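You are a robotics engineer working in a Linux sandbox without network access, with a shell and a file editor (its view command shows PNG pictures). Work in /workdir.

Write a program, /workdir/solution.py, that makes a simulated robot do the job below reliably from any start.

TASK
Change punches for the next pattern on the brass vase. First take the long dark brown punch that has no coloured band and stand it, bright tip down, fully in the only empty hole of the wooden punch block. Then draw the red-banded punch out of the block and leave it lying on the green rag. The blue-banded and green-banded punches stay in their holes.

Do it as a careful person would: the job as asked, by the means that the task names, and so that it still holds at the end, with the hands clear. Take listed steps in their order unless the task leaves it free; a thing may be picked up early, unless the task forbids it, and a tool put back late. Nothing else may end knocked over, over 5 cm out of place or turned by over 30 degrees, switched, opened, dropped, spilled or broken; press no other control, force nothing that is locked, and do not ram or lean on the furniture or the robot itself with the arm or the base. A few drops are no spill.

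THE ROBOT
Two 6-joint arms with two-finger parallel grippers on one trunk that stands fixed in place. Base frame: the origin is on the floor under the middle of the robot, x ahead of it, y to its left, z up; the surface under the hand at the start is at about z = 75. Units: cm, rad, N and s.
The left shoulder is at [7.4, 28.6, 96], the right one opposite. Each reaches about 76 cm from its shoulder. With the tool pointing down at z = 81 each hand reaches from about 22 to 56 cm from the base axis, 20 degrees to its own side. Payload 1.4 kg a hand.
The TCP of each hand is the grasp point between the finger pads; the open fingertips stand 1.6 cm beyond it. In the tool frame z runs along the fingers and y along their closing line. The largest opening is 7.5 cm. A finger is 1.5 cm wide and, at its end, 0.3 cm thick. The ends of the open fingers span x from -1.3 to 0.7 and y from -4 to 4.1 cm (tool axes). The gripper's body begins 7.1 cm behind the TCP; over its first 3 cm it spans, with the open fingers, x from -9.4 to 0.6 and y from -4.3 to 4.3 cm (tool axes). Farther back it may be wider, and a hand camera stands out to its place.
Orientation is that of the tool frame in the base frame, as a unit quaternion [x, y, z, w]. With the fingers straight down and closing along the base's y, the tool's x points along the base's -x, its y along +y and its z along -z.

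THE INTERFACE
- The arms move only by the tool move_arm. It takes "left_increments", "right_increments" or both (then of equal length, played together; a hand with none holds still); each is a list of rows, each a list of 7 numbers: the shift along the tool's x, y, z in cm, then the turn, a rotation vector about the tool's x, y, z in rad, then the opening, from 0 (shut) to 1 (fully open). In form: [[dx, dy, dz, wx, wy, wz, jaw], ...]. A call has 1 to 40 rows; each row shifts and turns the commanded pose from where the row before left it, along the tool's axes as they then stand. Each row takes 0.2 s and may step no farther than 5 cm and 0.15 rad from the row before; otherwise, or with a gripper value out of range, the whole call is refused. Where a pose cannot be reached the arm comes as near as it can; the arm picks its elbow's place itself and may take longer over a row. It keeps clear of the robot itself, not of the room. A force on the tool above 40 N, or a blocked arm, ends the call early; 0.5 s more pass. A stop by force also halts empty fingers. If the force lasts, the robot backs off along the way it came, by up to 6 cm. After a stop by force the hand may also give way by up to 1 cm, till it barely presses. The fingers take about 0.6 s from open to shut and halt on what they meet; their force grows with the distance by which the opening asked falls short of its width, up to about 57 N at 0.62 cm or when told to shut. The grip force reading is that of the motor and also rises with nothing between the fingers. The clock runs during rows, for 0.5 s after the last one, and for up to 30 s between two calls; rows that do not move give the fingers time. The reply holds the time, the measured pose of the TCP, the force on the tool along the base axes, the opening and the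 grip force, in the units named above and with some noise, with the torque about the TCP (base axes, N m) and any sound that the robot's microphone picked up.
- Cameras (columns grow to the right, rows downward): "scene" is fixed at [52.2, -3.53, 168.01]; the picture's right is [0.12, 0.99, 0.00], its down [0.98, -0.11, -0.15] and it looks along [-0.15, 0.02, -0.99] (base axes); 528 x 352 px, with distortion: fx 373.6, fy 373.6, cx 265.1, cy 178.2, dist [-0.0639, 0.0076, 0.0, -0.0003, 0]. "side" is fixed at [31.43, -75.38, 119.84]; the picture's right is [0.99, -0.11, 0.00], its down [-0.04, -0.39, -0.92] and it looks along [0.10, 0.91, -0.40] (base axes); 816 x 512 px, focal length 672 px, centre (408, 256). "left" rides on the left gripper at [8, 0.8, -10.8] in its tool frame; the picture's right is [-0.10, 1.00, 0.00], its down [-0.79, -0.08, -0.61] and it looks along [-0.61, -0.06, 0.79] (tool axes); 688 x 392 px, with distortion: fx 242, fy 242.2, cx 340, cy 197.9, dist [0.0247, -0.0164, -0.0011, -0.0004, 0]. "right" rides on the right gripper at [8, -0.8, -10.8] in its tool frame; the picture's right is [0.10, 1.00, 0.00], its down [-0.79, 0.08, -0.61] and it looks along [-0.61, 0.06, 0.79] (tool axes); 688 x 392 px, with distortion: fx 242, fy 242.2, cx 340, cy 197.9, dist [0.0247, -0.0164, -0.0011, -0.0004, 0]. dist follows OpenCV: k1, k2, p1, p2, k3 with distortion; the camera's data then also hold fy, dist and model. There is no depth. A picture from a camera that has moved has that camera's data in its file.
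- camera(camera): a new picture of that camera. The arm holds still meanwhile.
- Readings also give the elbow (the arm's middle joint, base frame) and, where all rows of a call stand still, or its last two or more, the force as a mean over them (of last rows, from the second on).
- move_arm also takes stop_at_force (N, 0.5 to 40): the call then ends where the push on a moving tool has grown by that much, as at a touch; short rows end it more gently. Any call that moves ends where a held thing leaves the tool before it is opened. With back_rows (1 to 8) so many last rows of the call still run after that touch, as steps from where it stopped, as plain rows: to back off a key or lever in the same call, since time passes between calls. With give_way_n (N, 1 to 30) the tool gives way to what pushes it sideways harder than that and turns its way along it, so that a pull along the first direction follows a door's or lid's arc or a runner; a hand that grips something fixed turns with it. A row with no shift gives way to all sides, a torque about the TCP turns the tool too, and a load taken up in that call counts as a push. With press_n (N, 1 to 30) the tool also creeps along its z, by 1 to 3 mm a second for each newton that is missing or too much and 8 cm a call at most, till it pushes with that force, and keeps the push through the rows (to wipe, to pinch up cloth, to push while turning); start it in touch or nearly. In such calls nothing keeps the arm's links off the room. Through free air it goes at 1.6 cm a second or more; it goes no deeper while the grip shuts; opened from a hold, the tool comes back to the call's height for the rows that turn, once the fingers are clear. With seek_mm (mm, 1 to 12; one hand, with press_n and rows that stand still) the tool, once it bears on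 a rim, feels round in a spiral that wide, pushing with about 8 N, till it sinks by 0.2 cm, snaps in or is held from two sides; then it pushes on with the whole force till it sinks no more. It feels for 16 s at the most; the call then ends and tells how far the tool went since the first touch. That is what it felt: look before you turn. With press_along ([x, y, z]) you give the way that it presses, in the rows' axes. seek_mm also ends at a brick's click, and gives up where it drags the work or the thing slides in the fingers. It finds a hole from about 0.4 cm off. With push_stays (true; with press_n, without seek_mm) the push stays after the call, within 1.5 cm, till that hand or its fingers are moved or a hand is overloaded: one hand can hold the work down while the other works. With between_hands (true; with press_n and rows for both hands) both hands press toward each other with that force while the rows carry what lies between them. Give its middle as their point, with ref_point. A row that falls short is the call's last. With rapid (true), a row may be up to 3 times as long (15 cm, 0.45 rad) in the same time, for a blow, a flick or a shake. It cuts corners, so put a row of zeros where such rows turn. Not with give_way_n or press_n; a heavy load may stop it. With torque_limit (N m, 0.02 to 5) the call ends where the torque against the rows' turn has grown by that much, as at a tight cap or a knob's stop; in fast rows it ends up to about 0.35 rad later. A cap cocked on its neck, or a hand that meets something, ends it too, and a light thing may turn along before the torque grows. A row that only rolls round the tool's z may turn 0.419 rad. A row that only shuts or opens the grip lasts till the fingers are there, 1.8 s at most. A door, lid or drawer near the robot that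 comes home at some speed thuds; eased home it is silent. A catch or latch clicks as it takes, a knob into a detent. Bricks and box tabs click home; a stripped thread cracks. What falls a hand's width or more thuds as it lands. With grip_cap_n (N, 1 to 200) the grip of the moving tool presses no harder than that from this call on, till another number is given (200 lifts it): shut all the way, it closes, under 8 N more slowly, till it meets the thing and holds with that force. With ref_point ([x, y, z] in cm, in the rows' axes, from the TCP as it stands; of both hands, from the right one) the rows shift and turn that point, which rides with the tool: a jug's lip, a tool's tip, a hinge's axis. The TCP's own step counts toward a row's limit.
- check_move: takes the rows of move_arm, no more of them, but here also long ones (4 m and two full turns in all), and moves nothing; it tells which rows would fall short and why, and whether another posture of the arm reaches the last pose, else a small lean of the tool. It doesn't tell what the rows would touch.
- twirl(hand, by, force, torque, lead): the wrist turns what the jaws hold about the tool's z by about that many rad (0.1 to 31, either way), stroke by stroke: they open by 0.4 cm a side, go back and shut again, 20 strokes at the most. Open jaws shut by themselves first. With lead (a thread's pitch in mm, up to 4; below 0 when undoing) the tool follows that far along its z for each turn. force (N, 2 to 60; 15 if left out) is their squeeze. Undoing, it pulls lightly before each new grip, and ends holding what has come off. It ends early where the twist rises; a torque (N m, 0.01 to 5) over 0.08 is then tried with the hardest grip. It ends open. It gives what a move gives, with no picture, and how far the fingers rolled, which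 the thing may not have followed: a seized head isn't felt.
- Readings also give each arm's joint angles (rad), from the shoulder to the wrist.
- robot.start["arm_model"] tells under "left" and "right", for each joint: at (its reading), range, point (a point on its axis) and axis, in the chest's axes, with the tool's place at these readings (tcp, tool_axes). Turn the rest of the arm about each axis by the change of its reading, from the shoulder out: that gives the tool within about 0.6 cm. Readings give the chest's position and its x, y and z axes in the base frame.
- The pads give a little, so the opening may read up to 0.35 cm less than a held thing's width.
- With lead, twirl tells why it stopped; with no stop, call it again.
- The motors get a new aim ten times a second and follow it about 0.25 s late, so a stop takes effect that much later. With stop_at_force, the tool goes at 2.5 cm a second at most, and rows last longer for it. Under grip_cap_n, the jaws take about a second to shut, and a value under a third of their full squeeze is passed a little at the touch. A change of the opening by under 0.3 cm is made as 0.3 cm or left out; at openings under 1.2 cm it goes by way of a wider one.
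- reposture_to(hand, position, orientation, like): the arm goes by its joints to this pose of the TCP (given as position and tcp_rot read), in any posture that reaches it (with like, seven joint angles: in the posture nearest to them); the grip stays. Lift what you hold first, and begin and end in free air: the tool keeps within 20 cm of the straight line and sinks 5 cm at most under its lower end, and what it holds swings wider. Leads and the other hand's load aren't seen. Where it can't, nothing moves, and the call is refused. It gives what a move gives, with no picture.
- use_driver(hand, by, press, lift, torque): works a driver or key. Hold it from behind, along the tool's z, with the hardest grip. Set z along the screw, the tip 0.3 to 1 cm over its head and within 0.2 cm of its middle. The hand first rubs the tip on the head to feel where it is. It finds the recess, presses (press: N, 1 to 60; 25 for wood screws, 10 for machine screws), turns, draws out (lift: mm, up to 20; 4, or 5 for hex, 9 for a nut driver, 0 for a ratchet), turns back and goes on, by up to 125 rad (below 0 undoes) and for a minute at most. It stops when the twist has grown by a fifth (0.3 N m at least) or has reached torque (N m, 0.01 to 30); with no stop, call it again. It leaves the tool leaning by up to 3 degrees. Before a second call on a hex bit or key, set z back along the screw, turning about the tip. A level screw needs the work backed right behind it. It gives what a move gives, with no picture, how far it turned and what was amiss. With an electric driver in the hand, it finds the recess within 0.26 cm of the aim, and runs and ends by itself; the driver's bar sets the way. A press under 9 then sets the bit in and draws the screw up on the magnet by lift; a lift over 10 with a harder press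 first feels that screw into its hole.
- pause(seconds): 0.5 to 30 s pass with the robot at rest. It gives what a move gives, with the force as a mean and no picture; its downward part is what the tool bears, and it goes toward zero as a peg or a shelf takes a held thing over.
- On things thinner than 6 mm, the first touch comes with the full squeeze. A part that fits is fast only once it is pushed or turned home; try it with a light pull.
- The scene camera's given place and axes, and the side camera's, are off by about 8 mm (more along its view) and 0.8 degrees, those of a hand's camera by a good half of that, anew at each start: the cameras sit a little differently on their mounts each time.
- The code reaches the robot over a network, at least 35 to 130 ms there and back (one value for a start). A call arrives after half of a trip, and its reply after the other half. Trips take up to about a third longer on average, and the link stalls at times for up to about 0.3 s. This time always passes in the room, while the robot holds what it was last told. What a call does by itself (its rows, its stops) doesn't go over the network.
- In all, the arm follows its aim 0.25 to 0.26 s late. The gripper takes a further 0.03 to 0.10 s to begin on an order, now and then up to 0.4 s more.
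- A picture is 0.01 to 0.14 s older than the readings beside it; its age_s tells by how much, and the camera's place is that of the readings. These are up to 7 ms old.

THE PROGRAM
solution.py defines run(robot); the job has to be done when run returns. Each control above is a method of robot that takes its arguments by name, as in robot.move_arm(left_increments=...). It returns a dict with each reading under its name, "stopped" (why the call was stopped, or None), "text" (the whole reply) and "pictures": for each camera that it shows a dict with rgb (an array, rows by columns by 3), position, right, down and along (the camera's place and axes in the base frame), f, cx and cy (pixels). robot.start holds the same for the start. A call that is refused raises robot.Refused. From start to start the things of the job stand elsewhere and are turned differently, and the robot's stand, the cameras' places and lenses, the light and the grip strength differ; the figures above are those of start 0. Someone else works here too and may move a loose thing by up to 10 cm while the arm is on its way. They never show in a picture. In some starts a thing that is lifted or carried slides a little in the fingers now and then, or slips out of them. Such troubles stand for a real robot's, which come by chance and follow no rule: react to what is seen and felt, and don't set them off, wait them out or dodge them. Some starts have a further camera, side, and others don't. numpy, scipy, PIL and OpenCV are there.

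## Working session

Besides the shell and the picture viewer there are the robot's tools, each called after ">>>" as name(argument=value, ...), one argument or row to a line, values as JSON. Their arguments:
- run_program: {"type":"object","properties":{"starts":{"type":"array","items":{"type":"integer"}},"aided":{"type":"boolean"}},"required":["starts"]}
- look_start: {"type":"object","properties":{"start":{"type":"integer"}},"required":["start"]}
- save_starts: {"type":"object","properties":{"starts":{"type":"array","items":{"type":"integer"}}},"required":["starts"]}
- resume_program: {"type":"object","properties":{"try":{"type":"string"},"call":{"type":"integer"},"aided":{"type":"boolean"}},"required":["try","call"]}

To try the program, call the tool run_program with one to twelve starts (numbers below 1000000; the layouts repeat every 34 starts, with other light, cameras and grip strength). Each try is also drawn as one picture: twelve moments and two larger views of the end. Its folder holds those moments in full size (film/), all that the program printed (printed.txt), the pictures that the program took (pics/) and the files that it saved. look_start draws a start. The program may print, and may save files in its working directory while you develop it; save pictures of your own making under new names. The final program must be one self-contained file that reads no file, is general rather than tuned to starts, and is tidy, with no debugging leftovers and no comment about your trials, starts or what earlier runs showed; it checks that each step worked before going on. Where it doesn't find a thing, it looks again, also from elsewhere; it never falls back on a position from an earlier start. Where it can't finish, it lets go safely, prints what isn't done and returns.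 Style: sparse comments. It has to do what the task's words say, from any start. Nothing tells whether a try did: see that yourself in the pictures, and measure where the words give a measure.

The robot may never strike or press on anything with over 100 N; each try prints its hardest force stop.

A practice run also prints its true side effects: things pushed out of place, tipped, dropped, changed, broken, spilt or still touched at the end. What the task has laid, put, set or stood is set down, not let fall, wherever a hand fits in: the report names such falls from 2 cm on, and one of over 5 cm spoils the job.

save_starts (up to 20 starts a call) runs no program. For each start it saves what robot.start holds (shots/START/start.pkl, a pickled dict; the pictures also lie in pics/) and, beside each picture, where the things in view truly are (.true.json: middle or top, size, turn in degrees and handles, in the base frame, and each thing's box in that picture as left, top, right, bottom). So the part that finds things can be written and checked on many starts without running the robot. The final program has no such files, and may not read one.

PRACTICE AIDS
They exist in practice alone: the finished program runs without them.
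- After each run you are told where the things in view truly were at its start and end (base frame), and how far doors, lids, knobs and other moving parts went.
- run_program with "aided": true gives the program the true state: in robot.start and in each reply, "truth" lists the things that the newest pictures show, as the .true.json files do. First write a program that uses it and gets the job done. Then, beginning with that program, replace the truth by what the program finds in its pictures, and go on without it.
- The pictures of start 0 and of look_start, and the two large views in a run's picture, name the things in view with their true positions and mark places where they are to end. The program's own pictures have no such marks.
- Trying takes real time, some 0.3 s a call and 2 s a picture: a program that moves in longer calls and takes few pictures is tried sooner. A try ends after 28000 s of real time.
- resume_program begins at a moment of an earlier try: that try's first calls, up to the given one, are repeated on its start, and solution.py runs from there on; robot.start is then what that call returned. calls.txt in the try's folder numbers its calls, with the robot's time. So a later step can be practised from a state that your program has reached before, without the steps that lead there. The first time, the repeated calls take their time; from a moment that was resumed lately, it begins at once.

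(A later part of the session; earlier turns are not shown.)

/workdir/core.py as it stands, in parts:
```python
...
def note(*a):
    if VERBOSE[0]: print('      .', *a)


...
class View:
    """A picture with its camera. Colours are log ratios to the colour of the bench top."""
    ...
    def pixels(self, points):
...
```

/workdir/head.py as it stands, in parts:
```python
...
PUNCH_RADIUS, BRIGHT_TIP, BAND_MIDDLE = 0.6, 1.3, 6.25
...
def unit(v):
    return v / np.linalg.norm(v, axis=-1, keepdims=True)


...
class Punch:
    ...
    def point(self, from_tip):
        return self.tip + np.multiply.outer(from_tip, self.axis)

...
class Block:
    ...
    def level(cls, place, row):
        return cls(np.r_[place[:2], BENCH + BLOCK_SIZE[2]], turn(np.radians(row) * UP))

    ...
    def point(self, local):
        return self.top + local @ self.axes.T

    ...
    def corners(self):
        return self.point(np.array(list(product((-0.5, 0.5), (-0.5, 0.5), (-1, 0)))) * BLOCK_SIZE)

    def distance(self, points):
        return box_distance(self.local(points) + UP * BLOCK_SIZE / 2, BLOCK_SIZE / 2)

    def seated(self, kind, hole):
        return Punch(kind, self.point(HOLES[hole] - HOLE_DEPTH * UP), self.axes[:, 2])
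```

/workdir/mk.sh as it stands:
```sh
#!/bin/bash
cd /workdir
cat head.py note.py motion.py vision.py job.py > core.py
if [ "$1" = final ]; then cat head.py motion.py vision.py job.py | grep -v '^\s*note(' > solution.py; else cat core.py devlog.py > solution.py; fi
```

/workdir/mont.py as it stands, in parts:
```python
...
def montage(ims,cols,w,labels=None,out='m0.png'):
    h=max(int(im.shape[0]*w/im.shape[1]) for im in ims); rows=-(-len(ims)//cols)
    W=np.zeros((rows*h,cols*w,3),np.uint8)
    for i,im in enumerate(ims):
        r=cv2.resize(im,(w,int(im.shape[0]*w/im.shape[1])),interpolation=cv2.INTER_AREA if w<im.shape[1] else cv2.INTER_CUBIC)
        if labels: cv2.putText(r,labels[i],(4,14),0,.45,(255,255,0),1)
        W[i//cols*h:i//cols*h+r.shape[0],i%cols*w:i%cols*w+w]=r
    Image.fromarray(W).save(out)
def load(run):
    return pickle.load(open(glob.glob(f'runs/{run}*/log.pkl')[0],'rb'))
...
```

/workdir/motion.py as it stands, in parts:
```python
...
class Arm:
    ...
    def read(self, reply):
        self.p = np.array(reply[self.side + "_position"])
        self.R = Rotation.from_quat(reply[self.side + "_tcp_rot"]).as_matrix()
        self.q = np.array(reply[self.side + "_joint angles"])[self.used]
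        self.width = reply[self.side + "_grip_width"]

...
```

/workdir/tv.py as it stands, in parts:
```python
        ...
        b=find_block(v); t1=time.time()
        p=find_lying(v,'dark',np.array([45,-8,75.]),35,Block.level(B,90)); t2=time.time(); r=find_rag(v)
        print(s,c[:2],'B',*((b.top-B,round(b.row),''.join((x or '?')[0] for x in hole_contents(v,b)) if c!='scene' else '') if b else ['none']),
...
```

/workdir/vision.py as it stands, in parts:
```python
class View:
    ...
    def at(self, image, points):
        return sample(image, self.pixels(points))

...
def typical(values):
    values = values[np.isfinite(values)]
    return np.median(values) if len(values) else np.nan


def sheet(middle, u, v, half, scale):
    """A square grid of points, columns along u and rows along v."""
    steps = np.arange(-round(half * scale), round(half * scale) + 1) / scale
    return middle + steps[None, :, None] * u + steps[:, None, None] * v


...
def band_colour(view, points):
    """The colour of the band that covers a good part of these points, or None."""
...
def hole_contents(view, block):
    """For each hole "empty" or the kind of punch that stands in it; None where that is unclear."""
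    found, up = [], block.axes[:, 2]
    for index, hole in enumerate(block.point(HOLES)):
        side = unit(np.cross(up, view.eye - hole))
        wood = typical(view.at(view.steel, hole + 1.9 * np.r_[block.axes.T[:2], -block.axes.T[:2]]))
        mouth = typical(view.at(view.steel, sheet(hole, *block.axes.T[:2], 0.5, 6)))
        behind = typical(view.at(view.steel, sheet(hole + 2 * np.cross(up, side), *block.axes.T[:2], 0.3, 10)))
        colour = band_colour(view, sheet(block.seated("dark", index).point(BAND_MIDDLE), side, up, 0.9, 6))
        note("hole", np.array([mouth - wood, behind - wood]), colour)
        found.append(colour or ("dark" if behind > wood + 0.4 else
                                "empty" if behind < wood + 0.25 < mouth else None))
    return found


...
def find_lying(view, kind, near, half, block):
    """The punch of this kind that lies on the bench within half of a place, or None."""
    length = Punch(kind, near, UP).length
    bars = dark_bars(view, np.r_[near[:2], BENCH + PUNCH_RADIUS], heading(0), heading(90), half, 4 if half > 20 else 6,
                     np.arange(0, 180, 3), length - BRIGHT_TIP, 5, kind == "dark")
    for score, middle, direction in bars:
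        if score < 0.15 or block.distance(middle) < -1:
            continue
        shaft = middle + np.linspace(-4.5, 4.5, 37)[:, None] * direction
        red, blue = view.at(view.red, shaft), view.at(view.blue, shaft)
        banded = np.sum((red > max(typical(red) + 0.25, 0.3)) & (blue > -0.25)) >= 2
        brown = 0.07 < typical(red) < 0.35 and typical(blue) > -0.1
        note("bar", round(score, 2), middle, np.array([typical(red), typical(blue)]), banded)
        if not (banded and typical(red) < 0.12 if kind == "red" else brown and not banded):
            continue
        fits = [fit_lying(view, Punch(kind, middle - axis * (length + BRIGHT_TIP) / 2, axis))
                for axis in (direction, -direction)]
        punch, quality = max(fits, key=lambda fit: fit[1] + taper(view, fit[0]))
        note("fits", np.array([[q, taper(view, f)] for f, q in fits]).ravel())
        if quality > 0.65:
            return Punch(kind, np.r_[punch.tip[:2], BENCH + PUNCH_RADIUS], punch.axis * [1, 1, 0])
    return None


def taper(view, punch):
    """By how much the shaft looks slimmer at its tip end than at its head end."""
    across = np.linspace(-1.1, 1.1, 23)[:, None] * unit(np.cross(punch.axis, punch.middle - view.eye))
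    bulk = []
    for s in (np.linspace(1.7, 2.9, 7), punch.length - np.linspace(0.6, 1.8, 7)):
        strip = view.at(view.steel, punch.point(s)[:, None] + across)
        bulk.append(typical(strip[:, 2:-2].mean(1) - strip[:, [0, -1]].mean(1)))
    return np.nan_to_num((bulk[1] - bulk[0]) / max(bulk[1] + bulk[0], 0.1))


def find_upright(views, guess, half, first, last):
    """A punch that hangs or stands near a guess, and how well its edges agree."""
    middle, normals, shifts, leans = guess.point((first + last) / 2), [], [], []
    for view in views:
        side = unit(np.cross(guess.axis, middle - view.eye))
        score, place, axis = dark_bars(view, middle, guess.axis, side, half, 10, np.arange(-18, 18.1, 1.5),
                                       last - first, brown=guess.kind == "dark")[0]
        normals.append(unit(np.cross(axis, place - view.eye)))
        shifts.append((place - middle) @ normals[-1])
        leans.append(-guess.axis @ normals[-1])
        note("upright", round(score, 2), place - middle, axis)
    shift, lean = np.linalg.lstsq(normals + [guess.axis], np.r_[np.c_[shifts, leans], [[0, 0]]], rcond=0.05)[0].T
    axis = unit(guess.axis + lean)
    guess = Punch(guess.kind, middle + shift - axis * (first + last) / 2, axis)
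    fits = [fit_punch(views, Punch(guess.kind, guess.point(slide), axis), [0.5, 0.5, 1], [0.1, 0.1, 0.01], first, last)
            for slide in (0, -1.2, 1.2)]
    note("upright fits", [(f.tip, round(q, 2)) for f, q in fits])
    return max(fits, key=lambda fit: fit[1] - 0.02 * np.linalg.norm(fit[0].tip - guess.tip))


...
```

```bash
cd /workdir && python3 tv.py scene 1 7 9 18 16 0 2 | cut -c1-150; python3 tv.py right 1 3 8 14 15 19 | grep -v hole | cut -c1-150; cat > tz.py <<'EOF'
from core import *
import pickle,json,glob,mont
ims=[];lab=[]
for s,c in((1,'scene'),(7,'scene'),(9,'scene'),(18,'scene'),(16,'scene'),(0,'scene'),(14,'right'),(15,'right')):
    d=pickle.load(open(f'shots/{s}/start.pkl','rb')); th={}
    for f in glob.glob(f'shots/{s}/pics/*.true.json'):
        for t in json.load(open(f))['things']: th.setdefault(t['name'],t)
    v=View(d['pictures'][c]); x,y=np.int32(v.pixels(np.array(th['dark chasing punch']['centre']))); h=45 if c=='scene' else 80
    im=cv2.getRectSubPix(d['pictures'][c]['rgb'],(2*h,2*h),(int(x),int(y))); ims.append(im); lab.append(f'{s} {c}')
mont.montage(ims,4,330,lab)
EOF
python3 tz.py
```

```text
      . block 0.9
      . bar 0.38 [ 30.   -10.35  75.6 ] [0.15 0.03] False
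      . fits [ 0.88 -0.68  0.92  0.68]
1 sc B [-0.44  0.95 -0.35] 89  P [-3.95  2.94] 180 R [-0.89  0.09] 187 1 0.1 0.2
      . block 1.0
      . bar 0.38 [ 35.15 -19.45  75.6 ] [0.14 0.03] False
      . fits [ 0.92  0.53  0.92 -0.41]
7 sc B [ 0.08 -0.7  -0.27] 90  P [-0.27 -2.2 ] -180 R [ 0.08 -1.77] 190 1 0.1 0.2
      . block 0.88
      . bar 0.45 [31.   -4.25 75.6 ] [0.12 0.06] False
      . fits [ 0.98 -0.04  0.96  0.1 ]
9 sc B [-1.15  0.29 -0.27] 90  P [0.23 0.38] 180 R [-1.31 -0.72] 194 1 0.1 0.2
      . block 0.98
      . bar 0.38 [ 35.71 -20.31  75.6 ] [0.15 0.03] False
      . fits [ 0.96  0.08  0.98 -0.14]
18 sc B [ 0.64  1.17 -0.14] 90  P [-0.59  0.19] 179 R [ 0.78 -0.02] 194 0 0.1 0.3
      . block 1.0
      . bar 0.26 [ 31.9  -17.18  75.6 ] [0.14 0.01] False
      . fits [ 0.58  1.2   0.6  -1.21]
      . bar 0.25 [41.75  3.5  75.6 ] [ 0.11 -0.06] False
      . fits [0.6  0.01 0.58 0.06]
      . bar 0.23 [41.75 10.   75.6 ] [ 0.1  -0.06] False
      . fits [0.71 0.   0.73 0.04]
16 sc B [-1.13 -0.05 -0.69] 90  P [13.51 25.97] -54 R [-1.09 -0.28] 186 1 0.1 0.3
      . block 0.97
      . bar 0.35 [ 38.14 -18.85  75.6 ] [0.13 0.04] False
      . fits [ 1.    0.38  0.94 -0.32]
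0 sc B [-1.06 -0.42 -0.41] 90  P [-0.85  0.11] 0 R [-1.32 -0.84] 184 1 0.1 0.3
      . block 1.0
      . bar 0.49 [ 46.46 -13.17  75.6 ] [0.16 0.02] False
      . fits [ 0.96 -0.15  1.    0.16]
2 sc B [ 1.02  0.11 -0.71] 89  P [0.81 0.28] 0 R [ 0.6  -0.44] 186 1 0.1 0.2
      . block 0.9
      . bar 0.51 [44.17 20.56 75.6 ] [0.08 0.01] True
      . bar 0.35 [46.   23.03 75.6 ] [0.08 0.01] False
      . fits [ 0.79 -0.67  0.71  0.68]
1 ri B [-0.12 -0.28 -1.82] 89 egbr P [12.81 36.36] 85 R [-3.81 -1.36] 133 0 0.2 0.2
      . block 0.91
      . bar 0.5 [45.68 23.07 75.6 ] [0.07 0.01] True
      . bar 0.37 [46.88 26.09 75.6 ] [0.08 0.  ] False
      . fits [ 0.73 -0.75  0.77  0.69]
3 ri B [-2.07  1.21 -1.77] 95 egbr P [10.08 51.29] 88 R [-2.11 -0.34] 162 0 0.1 0.2
      . block 0.91
      . bar 0.48 [47.24 22.28 75.6 ] [ 0.12 -0.02] True
      . bar 0.43 [48.61 26.07 75.6 ] [ 0.07 -0.01] False
      . bar 0.41 [50.27 20.77 75.6 ] [ 0.09 -0.02] False
      . fits [ 0.77 -0.59  0.83  0.59]
8 ri B [-0.98  0.87 -1.98] 93 egbr P [ 4.8  46.94] -43 R [-2.13 -0.96] 166 0 0.1 0.3
      . block 0.84
      . bar 0.29 [ 44.9  -17.62  75.6 ] [0.14 0.03] False
      . fits [0.76 0.   0.69 0.  ]
14 ri B [-1.04  2.75 -2.97] 93 egb? P [-2.62 -0.04] -175 R none 0.1 0.2
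      . block 0.89
      . bar 0.36 [49.3  -8.03 75.6 ] [0.15 0.04] False
      . fits [ 0.91  0.47  0.93 -0.43]
15 ri B [0.84 3.93 0.63] 93 ?gbr P [-0.8  0.7] 180 R none 0.1 0.2
      . block 0.94
      . bar 0.47 [52.96 24.48 75.6 ] [0.1  0.01] True
      . bar 0.37 [56.84 22.23 75.6 ] [ 0.06 -0.  ] False
      . bar 0.33 [42.68 -8.51 75.6 ] [0.15 0.05] False
      . fits [ 1.    0.11  0.85 -0.15]
19 ri B [ 1.24  1.49 -0.26] 90 ?ebr P [0.35 0.66] -1 R [-2.52 -2.45] 89 0 0.1 0.2
```

View /workdir/m0.png

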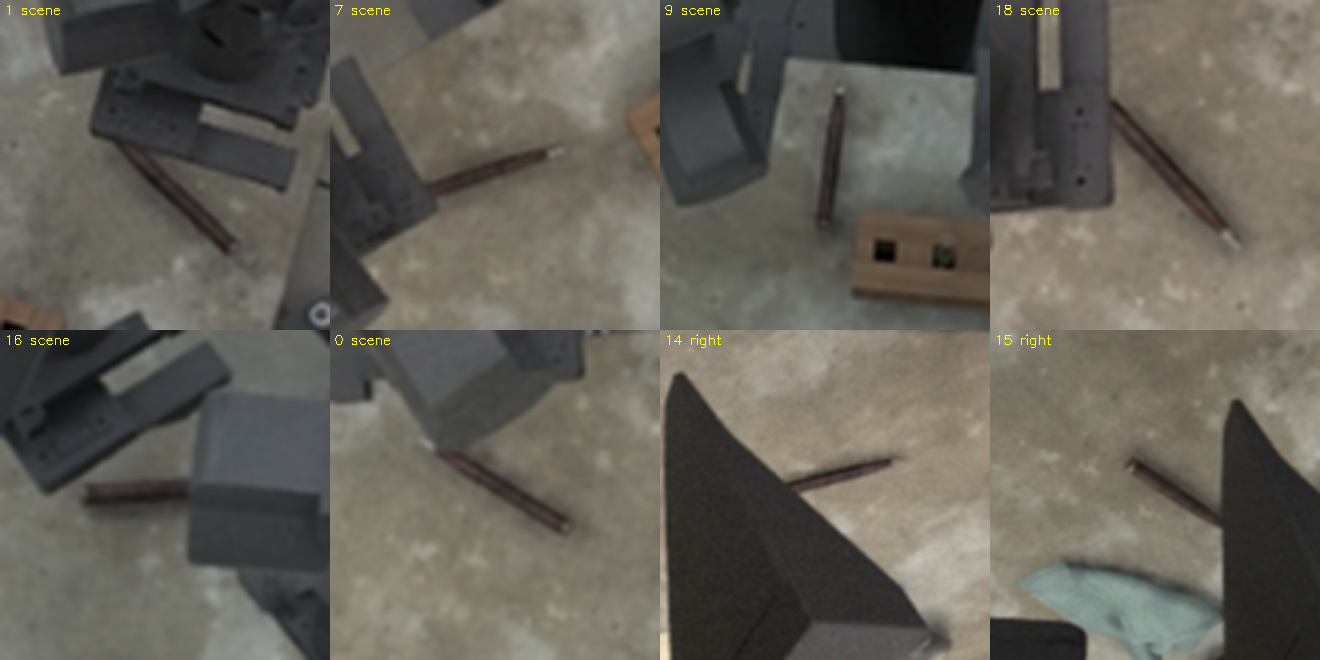

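```bash
cd /workdir && python3 - <<'EOF'
s=open('vision.py').read()
a=s.index('def taper(view, punch):'); b=s.index('def find_upright(')
s=s[:a]+'''def taper(view, punch):
    """By how much the shaft looks slimmer at its tip end than at its head end."""
    across = np.linspace(-1.1, 1.1, 23)[:, None] * unit(np.cross(punch.axis, punch.middle - view.eye))
    dark = np.exp(typical(view.at(view.light, punch.point(np.linspace(4, 10, 20))[:, None] + across[8:15])))
    widths = []
    for s in (np.linspace(1.6, 2.6, 6), punch.length - np.linspace(0.7, 1.7, 6)):
        strip = np.exp(view.at(view.light, punch.point(s)[:, None] + across))
        ground = np.linspace(strip[:, 0], strip[:, -1], 23, axis=1)
        cover = (ground - strip) / np.maximum(ground - dark, 0.05)
        widths.append(typical(0.1 * np.clip(2 * cover - 0.5, 0, 1).sum(1)))
    return np.nan_to_num(widths[1] - widths[0])


'''+s[b:]
s=s.replace('''    for score, middle, direction in bars:
        if score < 0.15 or block.distance(middle) < -1:
            continue
''','''    heads = block.point(np.array(list(product((-8, 8), (-1, 1), (0, 8.5)))))
    screens = [cv2.convexHull(np.float32(view.pixels(body))) for body in (block.corners(), heads)]
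    for score, middle, direction in bars:
        if score < 0.15 or any(cv2.pointPolygonTest(hull, view.pixels(middle).tolist(), False) > 0 for hull in screens):
            continue
''')
s=s.replace('''        colour = band_colour(view, sheet(block.seated("dark", index).point(BAND_MIDDLE), side, up, 0.9, 6))
        note("hole", np.array([mouth - wood, behind - wood]), colour)
        found.append(colour or ("dark" if behind > wood + 0.4 else
                                "empty" if behind < wood + 0.25 < mouth else None))
''','''        band = sheet(block.seated("dark", index).point(BAND_MIDDLE), side, up, 0.9, 6)
        plain = "dark" if behind > wood + 0.4 else "empty" if behind < wood + 0.25 < mouth else None
        found.append(band_colour(view, band) or (plain if np.isfinite(view.at(view.red, band)).all() else None))
        note("hole", np.array([mouth - wood, behind - wood]), found[-1])
''')
open('vision.py','w').write(s)
s=open('tv.py').read().replace("35,Block.level(B,90))","35,b or Block.level(B,90))"); open('tv.py','w').write(s)
EOF
./mk.sh; python3 tv.py scene $(seq 0 19) | grep -v "block\|bar" | cut -c1-100 | paste - - | sed 's/B .*P/P/; s/ R.*//'; python3 tv.py right | cut -c1-70
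```

```text
      . fits [ 1.    0.59  0.94 -0.16]	0 sc P [-0.85  0.11] 0
      . fits [ 0.88 -1.44  0.92  1.44]	1 sc P [-3.95  2.94] 180
      . fits [ 0.96 -0.16  1.    0.25]	2 sc P [0.81 0.28] 0
      . fits [ 0.98  0.25  0.92 -0.34]	3 sc P [0.09 0.56] 1
      . fits [ 1.    0.38  0.98 -0.25]	4 sc P [-0.01  0.09] 0
      . fits [ 1.    0.4   0.96 -0.37]	5 sc P [-0.37 -1.37] 0
      . fits [ 0.92 -0.3   1.    0.38]	6 sc P [ 0.99 -0.5 ] 0
      . fits [ 0.92  1.03  0.92 -0.52]	7 sc P [-0.27 -2.2 ] -180
      . fits [ 1.   -0.23  1.    0.3 ]	8 sc P [-0.21  1.03] -1
      . fits [ 0.98  0.36  0.96 -0.27]	9 sc P [-1.06  0.4 ] 0
      . fits [ 1.    0.48  0.94 -0.42]	10 sc P [1.55 1.2 ] 1
      . fits [ 0.9  -0.35  0.94  0.36]	11 sc P [ 1.21 -1.69] 0
      . fits [ 0.92 -0.19  0.98  0.28]	12 sc P [-0.5 -0. ] 1
      . fits [ 1.    0.46  0.92 -0.44]	13 sc P [-1.72  0.09] 0
      . fits [ 1.   -0.28  1.    0.34]	14 sc P [0.04 0.16] 0
      . fits [ 0.96 -0.17  1.    0.28]	15 sc P [-0.44 -1.74] 1
      . fits [ 0.58  1.62  0.6  -1.74]	      . fits [0.88 0.02 0.85 0.59]
16 sc P [-1.03  0.6 ] -3
17 sc P [-1.05  0.28] 1
18 sc P [0.51 0.94] 0
19 sc P [0.11 0.6 ] 1
0 ri B [ 0.97  1.23 -2.35] 92 ?gbr P [ 0.55 -0.37] 2 R [-1.5 -1.3] 140
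1 ri B [-0.12 -0.28 -1.82] 89 egbr P none R [-3.81 -1.36] 133 0 0.1 0.
2 ri B [ 1.45 -0.86 -2.39] 87 ??br P [-1.38 -2.16] -2 R [-3.3 -2.7] 13
3 ri B [-2.07  1.21 -1.77] 95 egbr P none R [-2.11 -0.34] 162 0 0.1 0.
4 ri B [ 0.45  1.68 -1.47] 93 ??br P [ 0.27 -0.23] 3 R [-1.55 -0.31] 1
5 ri B [ 1.36  1.47 -0.45] 91 ??br P [0.81 0.6 ] -2 R [-0.48 -0.6 ] 13
6 ri B [0.94 2.42 0.16] 90 ???r P [0.43 1.86] -1 R none 0.1 0.2
7 ri B [ 0.44 -0.02 -2.03] 89 egbr P [-0.68 -0.45] 0 R [-2.4  -2.55] 1
8 ri B [-0.98  0.87 -1.98] 93 egbr P [-1.01  1.29] 7 R [-2.13 -0.96] 1
9 ri B [-0.46  1.8   0.03] 93 egbr P [0.09 1.08] 4 R [0.76 1.99] 179 0
10 ri B [-0.43  2.85 -1.27] 97 ?gbr P [1.4  1.07] 6 R none 0.1 0.2
11 ri B [-0.41  0.78 -0.91] 92 egbr P none R [-2.03 -0.6 ] 167 0 0.2 0
12 ri B [ 3.14  0.23 -1.46] 88 ?gbr P [ 1.79 -1.14] -1 R [ 2.74 -2.85]
13 ri B [ 2.69  1.4  -1.04] 89 egbr P [ 1.81 -0.61] -1 R none 0.1 0.2
14 ri B [-1.04  2.75 -2.97] 93 egb? P [-2.62 -0.04] -175 R none 0.2 0.
15 ri B [0.84 3.93 0.63] 93 ?gbr P [-0.8  0.7] 180 R none 0.2 0.3
16 ri B [-0.72  2.52  0.92] 93 egbr P [0.16 1.89] 3 R [0.28 2.65] 189 
17 ri B [ 0.01  0.93 -2.2 ] 92 ???r P [-0.92 -0.36] 2 R none 0.1 0.2
18 ri B [-0.6   0.7  -1.42] 93 egbr P [ 0.64 -0.1 ] 3 R [ 0.31 -0.98] 
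19 ri B [ 1.24  1.49 -0.26] 90 ??br P [0.35 0.66] -1 R [-2.52 -2.45] 8
```

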